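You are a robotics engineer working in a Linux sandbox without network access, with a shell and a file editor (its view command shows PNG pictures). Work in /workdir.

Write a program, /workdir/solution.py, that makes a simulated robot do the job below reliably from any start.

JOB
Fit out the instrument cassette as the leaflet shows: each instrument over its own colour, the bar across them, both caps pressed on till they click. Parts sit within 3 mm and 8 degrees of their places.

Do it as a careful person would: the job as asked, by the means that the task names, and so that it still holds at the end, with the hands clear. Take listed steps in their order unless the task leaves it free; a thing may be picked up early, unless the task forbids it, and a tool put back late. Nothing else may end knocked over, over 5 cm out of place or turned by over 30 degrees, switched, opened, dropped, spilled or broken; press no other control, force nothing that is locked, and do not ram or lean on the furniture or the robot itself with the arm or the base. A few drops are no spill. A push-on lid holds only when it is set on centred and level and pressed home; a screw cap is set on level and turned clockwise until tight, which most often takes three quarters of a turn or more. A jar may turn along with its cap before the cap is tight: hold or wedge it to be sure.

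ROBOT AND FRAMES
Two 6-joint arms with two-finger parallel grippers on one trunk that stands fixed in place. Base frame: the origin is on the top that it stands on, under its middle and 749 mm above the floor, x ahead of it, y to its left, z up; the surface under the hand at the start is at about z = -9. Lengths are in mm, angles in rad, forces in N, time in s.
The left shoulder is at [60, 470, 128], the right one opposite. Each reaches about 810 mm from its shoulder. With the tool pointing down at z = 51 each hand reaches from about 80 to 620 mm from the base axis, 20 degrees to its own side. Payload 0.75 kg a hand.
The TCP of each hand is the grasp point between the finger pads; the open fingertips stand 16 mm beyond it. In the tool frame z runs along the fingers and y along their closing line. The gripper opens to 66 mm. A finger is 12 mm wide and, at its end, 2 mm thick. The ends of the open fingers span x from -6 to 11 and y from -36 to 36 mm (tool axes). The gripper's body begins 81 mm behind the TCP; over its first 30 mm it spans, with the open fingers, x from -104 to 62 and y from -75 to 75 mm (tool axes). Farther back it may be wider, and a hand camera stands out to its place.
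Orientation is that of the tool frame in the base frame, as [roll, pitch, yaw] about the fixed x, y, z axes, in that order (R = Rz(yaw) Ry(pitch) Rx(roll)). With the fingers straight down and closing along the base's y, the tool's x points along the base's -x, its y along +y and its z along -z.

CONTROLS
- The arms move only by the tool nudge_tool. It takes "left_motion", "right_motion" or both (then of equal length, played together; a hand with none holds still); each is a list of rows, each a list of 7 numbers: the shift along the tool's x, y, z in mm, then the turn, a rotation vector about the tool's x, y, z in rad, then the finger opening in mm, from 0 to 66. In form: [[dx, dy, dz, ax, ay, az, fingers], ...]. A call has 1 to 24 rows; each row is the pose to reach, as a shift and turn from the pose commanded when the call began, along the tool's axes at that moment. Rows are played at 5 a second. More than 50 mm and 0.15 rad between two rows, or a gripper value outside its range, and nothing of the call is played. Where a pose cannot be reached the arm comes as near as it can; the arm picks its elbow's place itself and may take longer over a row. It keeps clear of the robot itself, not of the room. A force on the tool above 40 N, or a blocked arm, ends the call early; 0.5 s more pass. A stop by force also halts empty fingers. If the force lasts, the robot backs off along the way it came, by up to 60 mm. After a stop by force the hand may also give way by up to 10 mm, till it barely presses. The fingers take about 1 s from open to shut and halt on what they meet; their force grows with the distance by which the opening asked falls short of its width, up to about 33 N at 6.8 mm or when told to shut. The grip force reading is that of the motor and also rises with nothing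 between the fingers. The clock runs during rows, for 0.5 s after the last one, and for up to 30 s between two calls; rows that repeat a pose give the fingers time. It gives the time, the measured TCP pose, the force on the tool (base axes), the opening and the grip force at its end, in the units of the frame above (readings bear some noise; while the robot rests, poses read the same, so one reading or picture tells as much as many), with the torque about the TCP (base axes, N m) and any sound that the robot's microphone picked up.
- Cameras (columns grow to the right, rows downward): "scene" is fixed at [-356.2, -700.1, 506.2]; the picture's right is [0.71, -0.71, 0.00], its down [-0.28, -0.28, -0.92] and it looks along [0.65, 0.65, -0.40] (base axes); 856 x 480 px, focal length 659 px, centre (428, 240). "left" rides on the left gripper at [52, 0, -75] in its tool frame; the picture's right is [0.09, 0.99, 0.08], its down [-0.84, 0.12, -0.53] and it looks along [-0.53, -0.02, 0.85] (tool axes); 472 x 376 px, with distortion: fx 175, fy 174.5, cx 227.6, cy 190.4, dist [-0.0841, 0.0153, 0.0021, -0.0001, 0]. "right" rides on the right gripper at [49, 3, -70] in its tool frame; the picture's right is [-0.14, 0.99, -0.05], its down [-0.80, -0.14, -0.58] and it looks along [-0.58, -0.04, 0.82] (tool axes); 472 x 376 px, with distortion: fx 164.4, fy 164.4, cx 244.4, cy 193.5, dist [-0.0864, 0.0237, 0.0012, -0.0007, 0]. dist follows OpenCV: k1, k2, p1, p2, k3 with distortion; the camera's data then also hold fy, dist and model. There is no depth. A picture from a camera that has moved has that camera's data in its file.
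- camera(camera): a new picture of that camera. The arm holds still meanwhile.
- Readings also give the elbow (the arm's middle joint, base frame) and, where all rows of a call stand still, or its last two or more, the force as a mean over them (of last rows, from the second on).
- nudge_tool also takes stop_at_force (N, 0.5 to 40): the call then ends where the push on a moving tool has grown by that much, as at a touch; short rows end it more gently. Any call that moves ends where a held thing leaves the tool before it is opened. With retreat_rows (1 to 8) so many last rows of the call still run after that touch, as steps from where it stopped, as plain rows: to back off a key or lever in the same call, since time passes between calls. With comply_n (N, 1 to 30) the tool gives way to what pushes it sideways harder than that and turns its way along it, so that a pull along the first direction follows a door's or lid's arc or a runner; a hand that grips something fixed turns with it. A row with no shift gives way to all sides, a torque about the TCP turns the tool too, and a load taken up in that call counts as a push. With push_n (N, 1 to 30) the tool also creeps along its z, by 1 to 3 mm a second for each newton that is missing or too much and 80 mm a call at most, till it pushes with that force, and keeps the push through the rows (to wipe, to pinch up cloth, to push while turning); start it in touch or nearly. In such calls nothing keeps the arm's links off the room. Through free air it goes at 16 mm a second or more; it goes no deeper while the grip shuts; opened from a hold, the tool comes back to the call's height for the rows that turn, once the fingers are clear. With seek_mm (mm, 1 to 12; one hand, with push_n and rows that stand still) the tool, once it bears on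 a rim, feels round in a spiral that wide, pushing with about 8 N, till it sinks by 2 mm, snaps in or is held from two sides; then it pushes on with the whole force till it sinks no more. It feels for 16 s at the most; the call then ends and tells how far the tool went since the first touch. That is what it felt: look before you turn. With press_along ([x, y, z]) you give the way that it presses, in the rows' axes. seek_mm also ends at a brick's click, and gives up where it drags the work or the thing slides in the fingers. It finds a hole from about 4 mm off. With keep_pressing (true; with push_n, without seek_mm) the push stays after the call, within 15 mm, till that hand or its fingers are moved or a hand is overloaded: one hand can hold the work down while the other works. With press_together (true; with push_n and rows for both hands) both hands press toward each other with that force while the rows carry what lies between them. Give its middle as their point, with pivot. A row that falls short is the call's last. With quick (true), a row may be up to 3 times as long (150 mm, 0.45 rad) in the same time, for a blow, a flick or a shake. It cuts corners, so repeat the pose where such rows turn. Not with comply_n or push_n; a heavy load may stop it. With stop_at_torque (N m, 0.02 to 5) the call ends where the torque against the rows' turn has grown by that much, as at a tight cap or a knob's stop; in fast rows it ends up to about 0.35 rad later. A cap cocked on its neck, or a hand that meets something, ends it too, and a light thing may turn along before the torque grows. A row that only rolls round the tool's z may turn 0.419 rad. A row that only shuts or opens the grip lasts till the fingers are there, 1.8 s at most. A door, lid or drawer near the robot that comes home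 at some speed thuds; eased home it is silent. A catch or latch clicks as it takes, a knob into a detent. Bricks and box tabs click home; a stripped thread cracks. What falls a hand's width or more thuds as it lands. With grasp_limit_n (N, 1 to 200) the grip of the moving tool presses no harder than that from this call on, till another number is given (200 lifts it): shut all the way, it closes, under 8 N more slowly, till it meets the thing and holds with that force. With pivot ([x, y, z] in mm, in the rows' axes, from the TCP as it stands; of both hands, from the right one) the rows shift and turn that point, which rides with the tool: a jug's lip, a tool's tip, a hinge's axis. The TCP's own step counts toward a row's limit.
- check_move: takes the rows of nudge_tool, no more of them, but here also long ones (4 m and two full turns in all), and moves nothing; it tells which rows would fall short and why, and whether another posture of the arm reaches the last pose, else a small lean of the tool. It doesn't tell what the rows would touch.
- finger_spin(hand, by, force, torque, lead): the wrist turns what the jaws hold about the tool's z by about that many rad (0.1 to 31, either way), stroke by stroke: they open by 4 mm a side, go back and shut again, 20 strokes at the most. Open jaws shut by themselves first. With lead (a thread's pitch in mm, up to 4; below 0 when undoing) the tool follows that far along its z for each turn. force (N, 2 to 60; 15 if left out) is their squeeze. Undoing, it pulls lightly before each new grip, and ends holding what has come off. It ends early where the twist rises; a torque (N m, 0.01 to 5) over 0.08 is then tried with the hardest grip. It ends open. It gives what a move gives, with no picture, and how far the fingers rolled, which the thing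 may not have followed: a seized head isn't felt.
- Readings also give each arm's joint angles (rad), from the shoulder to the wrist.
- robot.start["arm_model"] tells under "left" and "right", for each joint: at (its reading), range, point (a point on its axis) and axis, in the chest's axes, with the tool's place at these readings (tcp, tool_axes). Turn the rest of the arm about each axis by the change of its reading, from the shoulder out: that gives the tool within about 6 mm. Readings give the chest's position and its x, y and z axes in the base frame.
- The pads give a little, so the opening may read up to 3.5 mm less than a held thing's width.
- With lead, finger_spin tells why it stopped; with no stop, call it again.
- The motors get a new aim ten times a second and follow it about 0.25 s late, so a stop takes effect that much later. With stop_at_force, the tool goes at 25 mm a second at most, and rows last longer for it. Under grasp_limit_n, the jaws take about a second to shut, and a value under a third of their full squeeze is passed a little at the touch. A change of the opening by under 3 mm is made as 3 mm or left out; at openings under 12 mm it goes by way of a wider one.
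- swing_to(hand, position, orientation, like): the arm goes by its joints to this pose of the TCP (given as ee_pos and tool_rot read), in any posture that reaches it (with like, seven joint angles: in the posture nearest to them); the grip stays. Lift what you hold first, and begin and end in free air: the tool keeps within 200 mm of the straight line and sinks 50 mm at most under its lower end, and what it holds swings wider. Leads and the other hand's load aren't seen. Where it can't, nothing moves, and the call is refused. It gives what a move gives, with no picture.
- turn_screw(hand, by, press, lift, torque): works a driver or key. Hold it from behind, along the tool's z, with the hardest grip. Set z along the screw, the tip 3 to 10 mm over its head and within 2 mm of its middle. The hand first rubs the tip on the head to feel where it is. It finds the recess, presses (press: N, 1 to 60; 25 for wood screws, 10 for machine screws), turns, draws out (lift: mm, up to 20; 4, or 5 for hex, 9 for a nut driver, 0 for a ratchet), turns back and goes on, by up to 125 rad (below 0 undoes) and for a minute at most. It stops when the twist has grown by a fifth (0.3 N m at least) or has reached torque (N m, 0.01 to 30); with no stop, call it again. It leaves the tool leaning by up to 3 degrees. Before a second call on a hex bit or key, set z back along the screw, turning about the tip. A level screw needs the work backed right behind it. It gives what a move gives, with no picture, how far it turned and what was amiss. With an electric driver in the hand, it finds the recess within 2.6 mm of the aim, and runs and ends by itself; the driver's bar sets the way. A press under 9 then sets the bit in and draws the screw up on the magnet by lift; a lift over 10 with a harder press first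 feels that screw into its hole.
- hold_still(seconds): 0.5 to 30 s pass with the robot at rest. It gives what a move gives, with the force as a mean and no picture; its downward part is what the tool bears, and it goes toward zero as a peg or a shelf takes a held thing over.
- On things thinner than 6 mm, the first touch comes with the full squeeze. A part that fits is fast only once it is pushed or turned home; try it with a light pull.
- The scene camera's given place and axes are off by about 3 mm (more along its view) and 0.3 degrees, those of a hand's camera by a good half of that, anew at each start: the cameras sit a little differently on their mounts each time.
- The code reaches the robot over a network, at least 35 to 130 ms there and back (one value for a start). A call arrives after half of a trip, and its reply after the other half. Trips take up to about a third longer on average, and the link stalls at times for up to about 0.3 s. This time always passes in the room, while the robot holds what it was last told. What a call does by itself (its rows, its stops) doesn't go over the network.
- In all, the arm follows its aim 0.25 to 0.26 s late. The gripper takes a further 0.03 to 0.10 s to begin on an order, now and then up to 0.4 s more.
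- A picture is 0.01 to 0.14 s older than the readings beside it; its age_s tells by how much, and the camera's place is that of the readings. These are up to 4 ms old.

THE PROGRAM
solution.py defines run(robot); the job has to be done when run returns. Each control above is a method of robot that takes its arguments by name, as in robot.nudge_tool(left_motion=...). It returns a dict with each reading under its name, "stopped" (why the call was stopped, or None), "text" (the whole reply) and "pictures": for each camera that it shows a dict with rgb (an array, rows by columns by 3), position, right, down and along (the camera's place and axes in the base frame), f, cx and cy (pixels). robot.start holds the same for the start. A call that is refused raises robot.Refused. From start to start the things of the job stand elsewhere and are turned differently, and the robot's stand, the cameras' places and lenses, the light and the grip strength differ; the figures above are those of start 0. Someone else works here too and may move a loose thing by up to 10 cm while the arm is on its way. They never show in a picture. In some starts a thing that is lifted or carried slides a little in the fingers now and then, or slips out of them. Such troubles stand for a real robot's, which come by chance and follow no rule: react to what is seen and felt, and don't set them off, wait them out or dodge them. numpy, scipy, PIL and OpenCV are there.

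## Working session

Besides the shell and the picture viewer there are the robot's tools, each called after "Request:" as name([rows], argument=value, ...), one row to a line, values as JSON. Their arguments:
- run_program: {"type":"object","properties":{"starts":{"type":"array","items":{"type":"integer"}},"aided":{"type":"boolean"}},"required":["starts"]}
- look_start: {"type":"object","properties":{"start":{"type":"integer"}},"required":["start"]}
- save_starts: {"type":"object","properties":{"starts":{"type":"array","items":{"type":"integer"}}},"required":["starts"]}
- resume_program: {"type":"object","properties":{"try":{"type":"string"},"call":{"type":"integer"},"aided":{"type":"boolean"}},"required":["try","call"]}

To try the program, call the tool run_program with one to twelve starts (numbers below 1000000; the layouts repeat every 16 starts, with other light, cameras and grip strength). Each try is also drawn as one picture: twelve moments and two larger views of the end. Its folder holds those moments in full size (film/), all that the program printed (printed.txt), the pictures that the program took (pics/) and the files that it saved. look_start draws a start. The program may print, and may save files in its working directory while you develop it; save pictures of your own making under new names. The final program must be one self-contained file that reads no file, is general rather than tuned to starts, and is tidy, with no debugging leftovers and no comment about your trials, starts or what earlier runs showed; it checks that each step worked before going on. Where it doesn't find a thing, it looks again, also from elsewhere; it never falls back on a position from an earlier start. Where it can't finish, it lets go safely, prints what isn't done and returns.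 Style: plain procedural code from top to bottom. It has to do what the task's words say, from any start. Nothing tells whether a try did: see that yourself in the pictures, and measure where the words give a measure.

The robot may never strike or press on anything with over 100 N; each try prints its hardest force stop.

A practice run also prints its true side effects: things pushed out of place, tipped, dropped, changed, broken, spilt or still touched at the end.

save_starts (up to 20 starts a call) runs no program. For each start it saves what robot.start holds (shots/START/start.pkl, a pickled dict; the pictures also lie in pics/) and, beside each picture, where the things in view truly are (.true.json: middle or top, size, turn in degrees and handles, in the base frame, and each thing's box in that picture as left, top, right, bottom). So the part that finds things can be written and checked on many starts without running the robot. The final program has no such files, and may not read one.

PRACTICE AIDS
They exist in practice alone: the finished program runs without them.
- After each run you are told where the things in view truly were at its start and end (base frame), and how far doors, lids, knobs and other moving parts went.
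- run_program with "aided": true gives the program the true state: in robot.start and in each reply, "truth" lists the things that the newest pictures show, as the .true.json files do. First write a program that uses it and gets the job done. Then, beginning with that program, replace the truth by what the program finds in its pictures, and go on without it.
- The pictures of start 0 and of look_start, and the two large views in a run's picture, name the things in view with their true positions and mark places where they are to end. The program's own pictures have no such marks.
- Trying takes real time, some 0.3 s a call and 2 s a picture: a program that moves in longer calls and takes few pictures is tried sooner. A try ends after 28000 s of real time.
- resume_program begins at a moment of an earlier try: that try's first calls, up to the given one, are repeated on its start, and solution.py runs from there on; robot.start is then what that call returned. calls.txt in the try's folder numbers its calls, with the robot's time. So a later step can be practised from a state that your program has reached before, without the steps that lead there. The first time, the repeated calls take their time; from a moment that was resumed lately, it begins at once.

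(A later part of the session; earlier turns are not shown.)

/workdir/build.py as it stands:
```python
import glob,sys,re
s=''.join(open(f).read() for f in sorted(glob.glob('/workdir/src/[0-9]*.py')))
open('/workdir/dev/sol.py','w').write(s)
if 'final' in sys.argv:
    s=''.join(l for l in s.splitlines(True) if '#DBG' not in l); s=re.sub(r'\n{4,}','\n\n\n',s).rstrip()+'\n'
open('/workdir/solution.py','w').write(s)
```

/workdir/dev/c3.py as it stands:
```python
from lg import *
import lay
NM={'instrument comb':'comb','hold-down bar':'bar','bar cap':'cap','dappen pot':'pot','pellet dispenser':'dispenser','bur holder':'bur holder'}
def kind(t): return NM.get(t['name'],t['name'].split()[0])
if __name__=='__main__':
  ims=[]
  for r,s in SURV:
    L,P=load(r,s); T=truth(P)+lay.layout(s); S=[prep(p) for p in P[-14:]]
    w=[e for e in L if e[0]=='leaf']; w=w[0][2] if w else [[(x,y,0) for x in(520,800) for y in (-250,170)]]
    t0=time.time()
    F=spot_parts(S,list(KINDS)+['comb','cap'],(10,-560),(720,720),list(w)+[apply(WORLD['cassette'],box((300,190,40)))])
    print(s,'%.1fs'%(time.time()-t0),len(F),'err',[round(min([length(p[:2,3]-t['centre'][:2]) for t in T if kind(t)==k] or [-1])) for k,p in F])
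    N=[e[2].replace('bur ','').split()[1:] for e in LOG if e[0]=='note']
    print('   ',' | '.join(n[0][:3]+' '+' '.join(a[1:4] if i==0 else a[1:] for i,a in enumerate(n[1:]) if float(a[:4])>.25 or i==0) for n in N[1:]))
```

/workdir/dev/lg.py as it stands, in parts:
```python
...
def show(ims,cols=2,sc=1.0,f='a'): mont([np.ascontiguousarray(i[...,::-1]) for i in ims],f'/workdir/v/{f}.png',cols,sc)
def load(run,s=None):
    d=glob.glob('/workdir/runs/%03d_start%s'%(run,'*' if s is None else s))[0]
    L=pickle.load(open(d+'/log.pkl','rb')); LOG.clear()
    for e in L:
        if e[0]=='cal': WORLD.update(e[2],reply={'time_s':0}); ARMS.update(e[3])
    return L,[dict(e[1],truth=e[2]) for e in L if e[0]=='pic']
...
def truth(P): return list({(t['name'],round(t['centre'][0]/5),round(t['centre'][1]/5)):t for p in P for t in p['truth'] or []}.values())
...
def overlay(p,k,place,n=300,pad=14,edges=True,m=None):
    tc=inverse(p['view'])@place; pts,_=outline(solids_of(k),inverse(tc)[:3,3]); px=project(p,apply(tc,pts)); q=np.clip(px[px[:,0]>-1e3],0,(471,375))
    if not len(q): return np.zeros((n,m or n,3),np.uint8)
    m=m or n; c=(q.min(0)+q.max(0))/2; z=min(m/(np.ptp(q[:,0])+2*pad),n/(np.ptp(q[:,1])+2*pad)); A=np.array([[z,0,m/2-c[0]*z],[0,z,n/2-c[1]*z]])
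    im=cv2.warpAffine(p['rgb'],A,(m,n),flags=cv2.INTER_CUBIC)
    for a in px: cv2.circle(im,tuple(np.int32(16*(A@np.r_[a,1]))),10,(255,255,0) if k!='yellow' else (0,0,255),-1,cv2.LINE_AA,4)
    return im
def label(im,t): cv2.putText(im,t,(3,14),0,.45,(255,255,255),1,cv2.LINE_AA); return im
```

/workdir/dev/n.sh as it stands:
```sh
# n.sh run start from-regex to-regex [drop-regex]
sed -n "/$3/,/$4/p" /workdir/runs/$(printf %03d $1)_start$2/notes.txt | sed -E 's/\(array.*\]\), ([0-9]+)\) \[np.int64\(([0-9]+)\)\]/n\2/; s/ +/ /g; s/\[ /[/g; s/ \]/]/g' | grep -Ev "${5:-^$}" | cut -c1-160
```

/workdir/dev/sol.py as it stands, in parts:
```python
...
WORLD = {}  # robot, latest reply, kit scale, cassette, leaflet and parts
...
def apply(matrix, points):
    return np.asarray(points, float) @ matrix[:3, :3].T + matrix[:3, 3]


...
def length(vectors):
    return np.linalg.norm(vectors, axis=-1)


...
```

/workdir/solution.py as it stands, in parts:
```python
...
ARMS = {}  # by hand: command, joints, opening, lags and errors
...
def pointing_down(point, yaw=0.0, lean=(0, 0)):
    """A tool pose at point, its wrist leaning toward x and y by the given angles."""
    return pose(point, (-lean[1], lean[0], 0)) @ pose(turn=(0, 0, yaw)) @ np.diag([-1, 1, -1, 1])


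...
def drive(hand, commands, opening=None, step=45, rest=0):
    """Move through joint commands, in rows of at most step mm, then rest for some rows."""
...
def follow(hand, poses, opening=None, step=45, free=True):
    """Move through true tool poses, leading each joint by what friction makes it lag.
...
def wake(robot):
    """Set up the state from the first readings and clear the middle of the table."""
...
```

```bash
cd /workdir/dev; cat > d5.py <<'E'
from lg import *
from c3 import kind
MID={'comb':10.15,'bar':5.8,'cap':7.7,'pot':16.5,'dispenser':16.3,'bur holder':20.3}
for s in sys.argv[2:]:
    L,P=load(int(sys.argv[1]),s); T0=truth(P[:36]); P={p['id']:p for p in P}; sc=WORLD['scale']
    tz=np.median([t['foot_top_z'] for t in T0 if kind(t) in MID and 'foot_top_z' in t]); out=''; last=None
    for e in L:
        if e[0]=='fit':
            k=e[2]; c=apply(e[3],(0,0,MID.get(k,5.5)*sc)); T=[t for t in P[e[1]]['truth'] if kind(t)==k]
            if e[4]=='over': out+='\n'+k[:4]
            if T:
                t=min(T,key=lambda t:length(c[:2]-t['centre'][:2])); out+=' %s%+.1f'%(e[4][0],c[2]-t['centre'][2]+tz)+('/%.1f:%d'%(np.degrees(np.arccos(e[3][2,2])),t['tilt']) if t['tilt'] else '')
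    print(s,sc,tz,WORLD['table'],out)
E
python3 d5.py 14 3 6 | head -50; sh n.sh 14 3 "==== orange" "==== yellow" "spot|settle" | head -20
```

```text
3 1.013969393899828 4.0 -1.9794054170192081 
comb o+4.7 n+5.8 h+6.0 h+6.1/0.8:1 h+5.7 h+5.8/0.5:1 c-4.7/3.1:50
comb o+4.0 n+4.3 h+4.2 h+5.4/0.4:1 h+5.4 h+4.8/0.2:1 c+4.6
red o+4.6/0.2:2 n+6.2/1.3:2
red o+5.0/0.0:2 n+6.2/0.9:2
red o+4.8/0.1:2 n+6.5/1.1:2
oran o+4.8 n+7.0 h+7.4 h+6.9/0.3:1 h+7.1/0.2:1 h+6.9/0.4:1 c+5.1/1.2:5
yell o+4.0 n+5.3 h+5.6 h+6.2 h+6.4 h+6.2 c+1.2/1.5:4
gree o+3.7 n+5.8 h+6.3 h+6.1/0.2:1 h+5.8/0.3:1 h+6.3/0.0:1 c+3.2/0.0:4
blue o+3.6 n+5.2 h+6.0 h+5.7 h+5.5 h+5.6 c+3.1
purp o+4.2 n+6.1 h+6.4 h+6.3/0.2:1 h+6.4/0.2:1 h+6.1/0.4:1 c+3.5
blac o+3.5 n+4.4 h+5.0 h+5.8/0.7:1 h+5.5/0.5:1 h+5.7 c+4.4
disp o+5.4 n+8.3 h+8.1 h+8.3 h+8.4 h+8.3 c+5.8
bur  o+5.3 n+3.8 h+4.2 h+7.1/0.2:4 h+6.5/0.2:4 h+6.9/0.1:4 c+8.1
pot o+5.7 n+5.5 h+5.0 h+5.7 h+5.3 h+5.6 c+11.0
bar o+5.9 n+1.7 h+3.8/0.6:2 h+3.2/1.7:3 h+3.8/0.2:1 h+2.5 c-0.5/3.4:8
cap o+5.9 n+5.8 h+5.9 h+8.8/0.5:1 h+8.4/0.2:1 h+9.0/0.2:1 c+6.4
cap o+5.8 n+5.6 h+6.3 h+5.9 h+5.8/0.3:6 h+4.1/0.7:6 c-15.9/1.3:8
6 0.9705103506531743 4.5 -0.16497177962322804 
comb o+5.0 n+4.9 h+5.1 h+5.4/0.6:1 h+5.7 h+6.1 c+10.7
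comb o+5.5 n+7.1 h+7.1/0.1:1 h+7.7 h+7.6/0.3:1 h+7.6/1.0:2 c+7.4/6.9:2
red o+5.8 n+7.9 h+7.9/1.3:1 h+7.4/0.5:2 h+7.3/0.2:2 h+7.6/0.3:2 c+6.0/0.9:3
oran o+5.8 n+7.6 h+6.2/1.0:1 h+6.8/0.3:1 h+6.5/0.2:1 h+6.9/0.9:3 c+4.2/1.1:2
yell o+5.6 n+5.7 h+5.7 h+6.4 h+6.4 h+5.7/0.1:1 c+3.1/0.6:2
gree o+5.2 n+7.3 h+6.6 h+8.2/0.5:1 h+8.0/0.4:1 h+8.0/0.5:1 c+4.9/1.7:3
blue o+4.8 n+7.2 h+6.4/0.8:3 h+7.0/0.5:3 h+6.4/0.1:3 h+6.6/0.2:3 c+3.9/2.3:3
purp o+6.0 n+7.6 h+7.2 h+7.7/0.1:2 h+7.7/0.1:2 h+7.6/0.3:1 c+2.6/2.4:4
blac o+5.1 n+6.2 h+6.3 h+6.3/0.1:1 h+6.7 h+6.6 c+3.4/2.3:5
disp o+6.1 n+8.1 h+8.7/0.1:2 h+10.0/0.3:4 h+10.1/0.2:4 h+9.7/0.3:4 c+6.4
bur  o+5.0 n+2.5 h+3.2 h+4.1/0.2:1 h+3.7 h+3.3 c+11.0
pot o+5.4 n+5.1 h+6.2 h+5.7 h+5.9 h+6.0 c+10.8
bar o+5.3 n+2.9 h+2.7 h+2.7/0.9:1 h+3.9/0.6:2 h+2.9/0.4:1 c-3.4/2.4:8
cap o+6.1 n+6.6 h+6.7 h+6.0 h+5.4 h+5.5 c+7.3
cap o+6.0 n+5.9 h+4.4 h+5.3/0.6:1 h+5.8/0.4:1 h+4.4/0.8:1
437 ==== orange
444 way orange [0.25 5.41]
444 over 101 [0.86 -0.3 0.18] 0.96
444 plan left 3.22 [0. -5. 15.86] [0. 0.43 -0.9] [-1. 0. 0.]
444 travel [1.54]
448 both [0.47 -1.34 2.23] 0.96
448 near 102 [0.48 -1.46 2.18] 15.39 0.95
452 grip 10.2 11.15 33.1 [0.26 0.5 -0.05]
454 held 103 [-0.01 -0.03 0.28 -0.06 -5.81 -2.61 -0.08] 0.98
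454 travel [3.86]
458 cassette 104 n192 [-0.15 0.07 0.34] [-1.14 -0.86 -0.62]
458 held 104 [0.01 0.11 0.03 -0.01 0.25 0.22 -0.12] 0.98
460 cassette 105 n127 [0.25 0.07 -0.08] [-1.07 -0.27 0.06]
460 held 105 [-0.06 -0.02 0.01 0. -0.37 1.49 -0.08] 0.79
460 cassette 106 n115 [-0.04 0.06 0.07] [0.11 -0.37 -0.1]
460 held 106 [0.02 -0.01 0.04 0. 1.69 0.05 -0.07] 0.75
462 lower 5.11 [0.07 -0.64 6.74] [2.5 -2.3 6.7] None
462 lower -2 [0.44 -0.28 4.12] [3.8 -6.7 13.8] None
468 cassette 107 n310 [-0.2 -0.05 -0.15] [-0.74 0.39 -0.08]
468 check 107 [1.08 0.14 3.04 0.84 -22.4 10.67 -0.07] 0.95
```

```bash
cd /workdir/dev; cat > d6.py <<'E'
from lg import *
ims=[]
for s in (3,6):
    L,P=load(14,s); P={p['id']:p for p in P}
    for k in ('dispenser','bur holder','pot'):
        F=[e for e in L if e[0]=='fit' and e[2]==k and e[4]=='held']
        for e in (F[0],F[2]):
            p=P[e[1]]; p=dict(p,rgb=np.clip(p['rgb']*(150/np.median(p['rgb'][:220])),0,255).astype(np.uint8))
            ims.append(label(overlay(p,e[2],e[3],270,pad=30),'%d %s'%(e[1],e[2])))
show(ims,6)
E
rm -f ../v/a.png; python3 d6.py; sh n.sh 14 6 "==== disp" SETB | head -4
```

```text
486 ==== dispenser
493 spot dispenser 0.38@405,-167 0.27@499,-119 0.05@503,-92
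493 SETBACK the dispenser is not where it was
550 ==== dispenser
```

View /workdir/v/a.png

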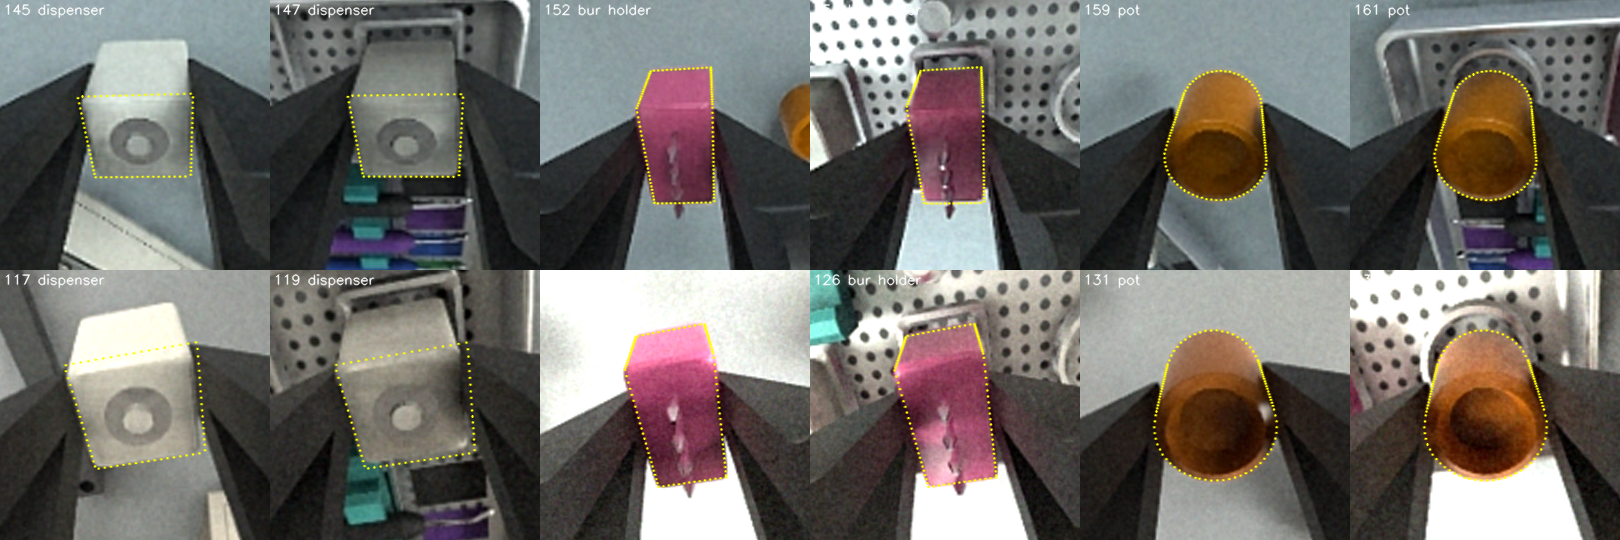

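```bash
cd /workdir; cat src/00*.py src/10*.py src/20*.py src/30*.py src/80*.py > solution.py; cat >> solution.py <<'E'
def run(robot):
    wake(robot); h='left'; arm=ARMS[h]
    follow(h,[pointing_down((350,100,120))]); R={}
    def go(name,dq,n,rest=0,rows=1):
        out=[]
        for i in range(n):
            c=arm['command']; drive(h,[c+np.array(dq)/1000*(k+1)/rows for k in range(rows)],rest=rest); out.append(arm['joints']-arm['command'])
        out=1000*np.array(out); R[name]=out
        print(name,'mean',out[n//3:].mean(0).round(1),'sd',out[n//3:].std(0).round(1))
    go('zero',[0]*6,6)
    go('3',[3]*6,15)
    go('0.3',[.3]*6,24)
    go('1',[1]*6,18)
    go('zero',[0]*6,6)
    go('3 rest',[3]*6,15,rest=4)
    go('3 slow',[3]*6,15,rows=8)
    go('q0 only',[3,0,0,0,0,0],12)
    go('q5 only',[0,0,0,0,0,3],12)
    go('-3',[-3]*6,36)
    print(R['0.3'][:,[0,2,5]].T.round(0).astype(int)); print(R['1'][:,[0,2,5]].T.round(0).astype(int))
E
```

```text
(no output)
```

Request:
run_program(starts=[3], aided=true)

```text
start 3: the program ran to its end; ended at 164 s after 164 calls; force stops 0; side effects: ic base is still touched; picture: runs/015_start3/film.png
truly, at the start (base frame, mm): instrument comb middle [351.0, -366.0, 9.0], turned -177.0 degrees; instrument comb middle [175.0, -315.0, 9.0], turned 2.0 degrees; red mirror middle [318.0, 378.0, 17.0], turned -112.0 degrees; orange probe middle [350.0, 540.0, 18.0], turned -109.0 degrees; yellow explorer middle [270.0, 309.0, 18.0], turned 71.0 degrees; green scaler middle [309.0, 424.0, 18.0], turned -109.0 degrees; blue plugger middle [336.0, 502.0, 18.0], turned -109.0 degrees; purple burnisher middle [322.0, 464.0, 18.0], turned -109.0 degrees; black excavator middle [282.0, 347.0,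 18.0], turned -109.0 degrees; dappen pot middle [176.0, -133.0, 15.0], turned 163.0 degrees; bur holder middle [165.0, -204.0, 19.0], turned 17.0 degrees; pellet dispenser middle [393.0, -183.0, 15.0], turned 41.0 degrees; hold-down bar middle [390.0, -278.0, 4.0], turned -11.0 degrees; bar cap middle [497.0, 35.0, 6.0], turned -37.0 degrees; bar cap middle [225.0, 218.0, 6.0], turned -88.0 degrees; instrument cassette middle [358.0, 60.0, 22.0], turned -92.0 degrees
truly, at the end (base frame, mm): instrument comb middle [351.0, -366.0, 9.0], turned -177.0 degrees; instrument comb middle [175.0, -315.0, 9.0], turned 2.0 degrees; red mirror middle [318.0, 378.0, 17.0], turned -112.0 degrees; orange probe middle [350.0, 540.0, 18.0], turned -109.0 degrees; yellow explorer middle [270.0, 309.0, 18.0], turned 71.0 degrees; green scaler middle [309.0, 424.0, 18.0], turned -109.0 degrees; blue plugger middle [336.0, 502.0, 18.0], turned -109.0 degrees; purple burnisher middle [322.0, 464.0, 18.0], turned -109.0 degrees; black excavator middle [282.0, 347.0, 18.0], turned -109.0 degrees; dappen pot middle [176.0, -133.0, 15.0], turned 163.0 degrees; bur holder middle [165.0, -204.0, 19.0], turned 17.0 degrees; pellet dispenser middle [393.0, -183.0, 15.0], turned 41.0 degrees; hold-down bar middle [390.0, -278.0, 4.0], turned -11.0 degrees; bar cap middle [497.0, 35.0, 6.0], turned -37.0 degrees; bar cap middle [225.0, 218.0, 6.0], turned -88.0 degrees; instrument cassette middle [361.0, 57.0, 22.0], turned -93.0 degrees
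zero mean [0.6 7.3 7.8 1.3 2.6 1.7] sd [0. 0. 0. 0. 0. 0.]
3 mean [-2.5  4.4 -0.6 -1.3 -4.2 -2.8] sd [1.  0.9 2.2 2.3 1.8 2.6]
0.3 mean [-1.4  6.3  1.2 -0.6 -1.  -2.1] sd [0.7 1.1 1.2 1.8 3.  1. ]
1 mean [-1.2  7.4 -2.3 -1.6 -1.2 -4.3] sd [0.6 1.4 1.6 1.7 2.  1.2]
zero mean [-1.1  5.2 -3.4 -2.6 -2.4 -6. ] sd [0. 0. 0. 0. 0. 0.]
3 rest mean [-2.6  7.9 -5.6 -2.2 -1.9 -3.6] sd [0.9 2.5 2.6 2.2 2.1 2. ]
3 slow mean [ -9.6  -6.6 -11.4 -10.7  -4.5  -0.3] sd [5.3 7.5 7.3 6.1 1.3 2.8]
q0 only mean [-25.4 -19.  -18.  -23.1   2.3  17.1] sd [3.  1.  0.5 0.4 3.9 2.7]
q5 only mean [-23.4 -17.8 -18.3 -24.4   5.9  10. ] sd [1.  0.3 0.2 0.7 0.1 4.4]
-3 mean [ 3.  44.4  3.7  6.   5.7  2.4] sd [2.8 9.1 2.9 2.5 1.6 2.7]
[[-2  0 -1 -1 -1  0  0 -1 -1 -1 -1 -2 -1 -1 -1 -1 -1 -1 -1 -2 -3 -3 -2 -2]
 [ 4  3  2  2  2  2  1  2 -1 -1 -1  3  3  2  2  2  2  1  1  2  1  1  1 -1]
 [-1 -1 -2 -2 -2 -1 -1 -1 -1 -2 -2 -3 -1 -1 -1 -1 -2 -1 -1 -3 -3 -4 -3 -4]]
[[-2  0 -1 -2 -2 -1 -1  0 -1 -1 -1 -1 -1 -1 -2 -2 -2 -1]
 [ 0  0 -3 -3 -3 -5 -5 -2  0 -1 -2 -3 -2  0 -2 -3 -5 -4]
 [-4 -1 -3 -4 -5 -3 -3 -2 -3 -5 -4 -3 -5 -5 -6 -5 -5 -6]]
```

```bash
cd /workdir && python3 build.py && wc -l src/*.py && cat src/00_head.py src/10_geometry.py src/20_motion.py
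```

```text
   92 src/00_head.py
  105 src/10_geometry.py
   93 src/20_motion.py
   79 src/30_camera.py
  180 src/40_cassette.py
  129 src/50_obstacles.py
   97 src/55_outline.py
  113 src/60_parts.py
   88 src/65_plan.py
  164 src/70_handle.py
   15 src/80_start.py
   51 src/90_run.py
 1206 total
"""Fit out the instrument cassette: combs, instruments, accessories, bar, caps.

The arms are soft and misread their joints, so each is first calibrated against the
perforated floor of the cassette. The hand cameras then survey the table. Every part is
measured close up, gripped, measured again in the fingers, lined up with its place,
lowered till it is seated, and checked after the fingers have let go.

Poses are 4 x 4 matrices in mm. The world is the base frame with z = 0 on the table.
The cassette's frame lies in the middle of its floor, with x toward the pockets.
"""
import collections
import functools
import itertools
import pickle, time, traceback  #DBG

import cv2
import numpy as np
from scipy.optimize import linear_sum_assignment
from scipy.spatial import ConvexHull, cKDTree
from scipy.spatial.transform import Rotation

# The robot.
SIDES = {"left": 1, "right": -1}
SHOULDER = np.array([60, 470, 128.1])
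UPPER_ARM = np.array([59.5, 0, 300])
FOREARM = 300
WRIST_TO_TCP = 199.8
TCP_TO_TIP = 16
JOINT_LOW = np.array([-2.9, -1.7, 0.45, -1.4, 0.25, -3.0])
JOINT_HIGH = np.array([2.9, 1.17, 2.95, 1.4, 2.15, 3.0])
JOINT_LAG = np.array([[-3, -36, -9, -2, -4, -3], [3, 0, 2, 2, 4, 3]]) / 1000  # going down, up
WIDE_OPEN, PICK_GAP, RELEASE_GAP = 66, 16, 8
PITCHES = (0, 0.17, -0.17, 0.33, -0.33, 0.47, -0.47, 0.6, -0.6, -0.75)  # about the closing line
LEANS = (0, 0.15, -0.15, 0.3, -0.3, 0.45, -0.45)  # along the closing line
# Sections of a finger: tool z, its span in x, its span in y beyond half the opening.
FINGER = np.array([(16, -4, 6, 0, 1.5), (0, -9, 10, 1, 8), (-20, -15, 14, 2, 16),
                   (-38, -22, 19, 3.5, 23), (-52, -26, 28, 4, 25), (-68, -22, 22, 4, 25)])
# The hand's rail, camera, bracket and wrist, as spans along the tool's x, y and z.
HAND_BODY = [((-30, 30), (-75, 75), (-105, -70)), ((30, 66), (-24, 24), (-110, -68)),
             ((-115, -30), (-24, 24), (-135, -88)), ((-42, 42), (-42, 42), (-240, -110))]
# Expected size of an arm's errors: joint zeros, camera shift and turn, base shift and tilt.
ARM_ERRORS = np.array([0.05] * 6 + [1.5, 1.5, 2.5] + [0.003] * 3 + [2, 2, 2] + [0.008] * 2)

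# The cassette, at a kit scale of 1.
HOLE_PITCH = np.array([6.734, 6.863])
HOLE_COUNT = np.array([40, 23])
FIRST_HOLE = np.array([-131.3, -75.25])
FLOOR_HEIGHT = 4
SLOTS = -104.8 + 26 * np.arange(7)
PATCH_ROW = 63.5
COMB_ROW = 32.9
POSTS = (-130.8, 77.2)
POCKETS = {"dispenser": (114.6, -55.8, 0), "bur holder": (114.6, 0, 0), "pot": (114.6, 55.9, 0)}
INSTRUMENT_SEAT, BAR_SEAT, CAP_SEAT, POST_TOP = 9.5, 21, 32.4, 42.5

# The parts: length, width and height; the spans of their hue (degrees), saturation and
# brightness against the table; the mix of red, green and blue that sets them off.
Kind = collections.namedtuple("Kind", "size hues saturations values contrast")
HANDLE = (108, 11, 11)
KINDS = {
    "comb": Kind((184.7, 13.3, 20.3), (168, 196), (0.36, 1), (0.2, 1.5), (-2.4, 1, 1)),
    "red": Kind(HANDLE, (-1, 13), (0.56, 1), (0.5, 4), (1, -1.2, 0)),
    "orange": Kind(HANDLE, (20, 34), (0.74, 1), (0.7, 4), (1, 0, -1)),
    "yellow": Kind(HANDLE, (42, 58), (0.62, 1), (0.6, 4), (0, 1, -1)),
    "green": Kind(HANDLE, (112, 150), (0.38, 1), (0.35, 4), (-1.7, 1.5, 0)),
    "blue": Kind(HANDLE, (208, 236), (0.45, 1), (0.4, 4), (-1.2, 0, 1)),
    "purple": Kind(HANDLE, (260, 296), (0.34, 1), (0.35, 4), (0, -1.5, 1.3)),
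    "bur holder": Kind((35.4, 20.2, 27.5), (-27, -10), (0.4, 1), (0.4, 4), (1.3, -1.5, 0)),
    "bar": Kind((223, 15.3, 11.4), (-180, 180), (0, 0.14), (0.2, 0.68), (-1, -1, -0.5)),
    "black": Kind(HANDLE, (-180, 180), (0, 0.25), (0, 0.48), (-3, 0, 1.5)),
    "pot": Kind((29, 29, 33), (17, 33), (0.68, 1), (0.3, 4), (1, 0, -1.2)),
    "dispenser": Kind((27, 27, 31), (10, 65), (0.06, 0.24), (1.05, 4), (1.2, 0.6, -0.6)),
    "cap": Kind((19, 19, 15.4), (10, 65), (0.06, 0.24), (0.95, 4), (1.2, 0.6, -0.6)),
}
INSTRUMENTS = ("red", "orange", "yellow", "green", "blue", "purple", "black")
# The bends of the instruments' tips, the same at both ends. The red one has its mirror at +x.
BENT_TIP = (72, 78 - 4j)
TIPS = {"orange": (66, 78 - 5.5j), "yellow": (66, 72.5 - 4j, 78 + 3j), "green": (66, 72 + 2.7j, 77.5 - 2.7j)}
RACK_HEIGHT, CARRY_HEIGHT = 13.5, 62
TEETH = (-65, -39, -13, 13, 39, 65)
SHARP_EDGE = 0.2
MAP_CELL = 2.0

ARMS = {}  # by hand: command, joints, opening, lags and errors
WORLD = {}  # robot, latest reply, kit scale, cassette, leaflet and parts
LOG = []  #DBG


def note(*items):  #DBG
    LOG.append(("note", WORLD["reply"]["time_s"], " ".join(np.array2string(np.asarray(i), precision=2, suppress_small=True, max_line_width=200) if isinstance(i, (np.ndarray, float)) else str(i) for i in items)))  #DBG


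# ---------------------------------------------------------------- geometry

def pose(shift=(0, 0, 0), turn=(0, 0, 0)):
    matrix = np.eye(4)
    matrix[:3, :3] = cv2.Rodrigues(np.array(turn, float))[0]
    matrix[:3, 3] = shift
    return matrix


def inverse(matrix):
    return np.linalg.inv(matrix)


def apply(matrix, points):
    return np.asarray(points, float) @ matrix[:3, :3].T + matrix[:3, 3]


def turn_of(matrix):
    return Rotation.from_matrix(matrix[:3, :3]).as_rotvec()


def yaw_of(matrix):
    return np.arctan2(matrix[1, 0], matrix[0, 0])


def raised(matrix, height):
    return pose((0, 0, height)) @ matrix


def length(vectors):
    return np.linalg.norm(vectors, axis=-1)


def pointing_down(point, yaw=0.0, lean=(0, 0)):
    """A tool pose at point, its wrist leaning toward x and y by the given angles."""
    return pose(point, (-lean[1], lean[0], 0)) @ pose(turn=(0, 0, yaw)) @ np.diag([-1, 1, -1, 1])


def solve(residuals, spread, rounds=3, start=None):
    """Robust least squares for unknowns that are expected to be within spread of zero."""
    spread = np.asarray(spread, float)
    unit = np.eye(len(spread))
    x = np.zeros(len(spread)) if start is None else start / spread
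    for _ in range(rounds):
        misfit = residuals(x * spread)
        slopes = np.array([residuals((x + 1e-4 * e) * spread) - misfit for e in unit]) / 1e-4
        weighted = slopes / (1 + (misfit / max(2.5, 3 * np.median(abs(misfit)))) ** 2)
        x -= np.linalg.solve(weighted @ slopes.T + unit, weighted @ misfit + x)
    return x * spread


def shoulder(hand):
    return SHOULDER * (1, SIDES[hand], 1)


def forward_kinematics(hand, q):
    return (pose(shoulder(hand), (0, 0, q[0])) @ pose(turn=(0, q[1], 0))
            @ pose(UPPER_ARM, (0, q[2], 0)) @ pose((0, 0, FOREARM), (0, 0, q[3]))
            @ pose(turn=(0, q[4], 0)) @ pose((0, 0, WRIST_TO_TCP), (0, 0, q[5])))


def inverse_kinematics(hand, tool):
    """Joint angles for a tool pose; the elbow comes out straight where it is too far."""
    x, y, z = tool[:3, 3] - WRIST_TO_TCP * tool[:3, 2] - shoulder(hand)
    upper, crook = length(UPPER_ARM), np.arctan2(UPPER_ARM[0], UPPER_ARM[2])
    cosine = (x * x + y * y + z * z - upper ** 2 - FOREARM ** 2) / (2 * upper * FOREARM)
    bend = np.arccos(np.clip(cosine, -1, 1))
    waist = np.arctan2(y, x)
    slope = (np.arctan2(np.hypot(x, y), z)
             - np.arctan2(FOREARM * np.sin(bend), upper + FOREARM * np.cos(bend)))
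    wrist = pose(turn=(0, -slope - bend, 0)) @ pose(turn=(0, 0, -waist)) @ tool
    return np.array([waist, slope - crook, bend + crook, np.arctan2(wrist[1, 2], wrist[0, 2]),
                     np.arccos(np.clip(wrist[2, 2], -1, 1)), np.arctan2(wrist[2, 1], -wrist[2, 0])])


def arm_base(hand, errors, table):
    centre = shoulder(hand)
    return pose(centre + errors[12:15] - (0, 0, table), (*errors[15:], 0)) @ pose(-centre)


def tool_pose(hand, joints=None):
    """Where the tool truly is at these joint readings, by default the present ones."""
    arm = ARMS[hand]
    joints = arm["joints"] if joints is None else joints
    return (arm_base(hand, arm["errors"], WORLD["table"])
            @ forward_kinematics(hand, joints + arm["errors"][:6]))


def joints_for(hand, tool):
    """The joint readings at which the tool truly has this pose."""
    errors = ARMS[hand]["errors"]
    base = arm_base(hand, errors, WORLD["table"])
    return inverse_kinematics(hand, inverse(base) @ tool) - errors[:6]


def reachable(hand, tool, margin=0.06):
    joints = joints_for(hand, tool)
    return np.all(joints > JOINT_LOW + margin) and np.all(joints < JOINT_HIGH - margin)


def box(size, shift=(0, 0, 0)):
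    """The corners of a box that stands on the middle of its bottom."""
    return np.array(list(itertools.product((-0.5, 0.5), (-0.5, 0.5), (0, 1)))) * size + shift


# ---------------------------------------------------------------- motion

class Setback(Exception):
    """A step went wrong in a way that a fresh attempt may put right."""


def take_readings(reply, restart=False):
    """Note a reply's joint angles. After a stop, commands go on from the measured poses."""
    WORLD["reply"] = reply
    for hand, arm in ARMS.items():
        turn = Rotation.from_euler("xyz", reply[hand + "_tool_rot"]).as_rotvec()
        measured = pose(reply[hand + "_ee_pos"], turn)
        arm["joints"] = inverse_kinematics(hand, measured)
        if restart:
            arm["command"] = arm["joints"]


def drive(hand, commands, opening=None, step=45, rest=0):
    """Move through joint commands, in rows of at most step mm, then rest for some rows."""
    arm = ARMS[hand]
    arm["opening"] = arm["opening"] if opening is None else opening
    path = [arm["command"]]
    for goal in commands:
        start = path[-1]
        trace = [forward_kinematics(hand, start + (goal - start) * t) for t in np.linspace(0, 1, 7)]
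        pieces = [inverse(a) @ b for a, b in zip(trace, trace[1:])]
        count = 1 + int(6 * max(max(length(p[:3, 3]) / step, length(turn_of(p)) / 0.14) for p in pieces))
        path += [start + (goal - start) * (i + 1) / count for i in range(count)]
    path = path[1:] + path[-1:] * rest
    for first in range(0, len(path), 24):
        origin = inverse(forward_kinematics(hand, arm["command"]))
        moves = [origin @ forward_kinematics(hand, q) for q in path[first:first + 24]]
        rows = [np.r_[m[:3, 3], turn_of(m), arm["opening"]].tolist() for m in moves]
        reply = WORLD["robot"].nudge_tool(**{hand + "_motion": rows})
        arm["command"] = path[first + len(rows) - 1]
        stop = reply["stopped"] or ("out of reach" in reply["text"] and "out of reach")
        take_readings(reply, restart=bool(stop))
        LOG.append(("move", hand, arm["command"], arm["joints"], {k: v for k, v in reply.items() if k != "pictures"}))  #DBG
        if stop:
            raise Setback(f"the {hand} arm stopped: {stop}")


def follow(hand, poses, opening=None, step=45, free=True):
    """Move through true tool poses, leading each joint by what friction makes it lag.

    After a move through free air, what is still missing corrects those lags.
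    """
    arm = ARMS[hand]
    joints, lead, commands = arm["joints"], arm["command"] - arm["joints"], []
    for tool in poses:
        if not reachable(hand, tool, margin=0):
            raise Setback(f"the {hand} arm cannot reach that far")
        goal = joints_for(hand, tool)
        moving, way = abs(goal - joints) > 0.001, (goal > joints).astype(int)
        for q in (joints, goal):
            load = np.array([1, 0.6 * (np.sin(q[1] + 0.2) + np.sin(q[1] + q[2])), 1, 1, 1, 1])
            lead = np.where(moving, arm["lag"][way, range(6)] * load, lead)
            if q is goal or abs(goal - joints).max() > 0.02:
                commands.append(q + lead)
        joints = goal
    far = abs(joints - arm["joints"]).max() > 0.1 or len(poses) > 1
    drive(hand, commands, opening, step, rest=2 * far)
    if free:
        missing = np.clip(joints - arm["joints"], -0.015, 0.015)
        arm["lag"][way, range(6)] += 0.35 * moving * missing
    LOG.append(("goal", hand, joints, poses[-1], tool_pose(hand)))  #DBG


def settle(hand, tool, tolerance=1.0, points=((0, 0, TCP_TO_TIP),), tries=6, opening=None):
    """Go to a pose and correct till these points of the tool are within tolerance of it."""
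    for i in range(tries):
        follow(hand, [tool], opening)
        miss = apply(tool_pose(hand), points) - apply(tool, points)
        if length(miss * (1, 1, 0.5)).max() < tolerance:
            break
    note("settle", i + 1, miss.ravel())  #DBG


def set_fingers(hand, opening):
    drive(hand, [], opening, rest=3)


def park(hand):
    """Take a hand that is clear of the table to its own side, and renew its command there."""
    arm = ARMS[hand]
    follow(hand, [pointing_down((320, 370 * SIDES[hand], 210))])
    aim = forward_kinematics(hand, arm["command"])
    take_readings(WORLD["robot"].swing_to(
        hand=hand, position=aim[:3, 3].tolist(), like=WORLD["reply"][hand + "_joint angles"],
        orientation=Rotation.from_matrix(aim[:3, :3]).as_euler("xyz").tolist()))
    LOG.append(("swing", hand))  #DBG
```

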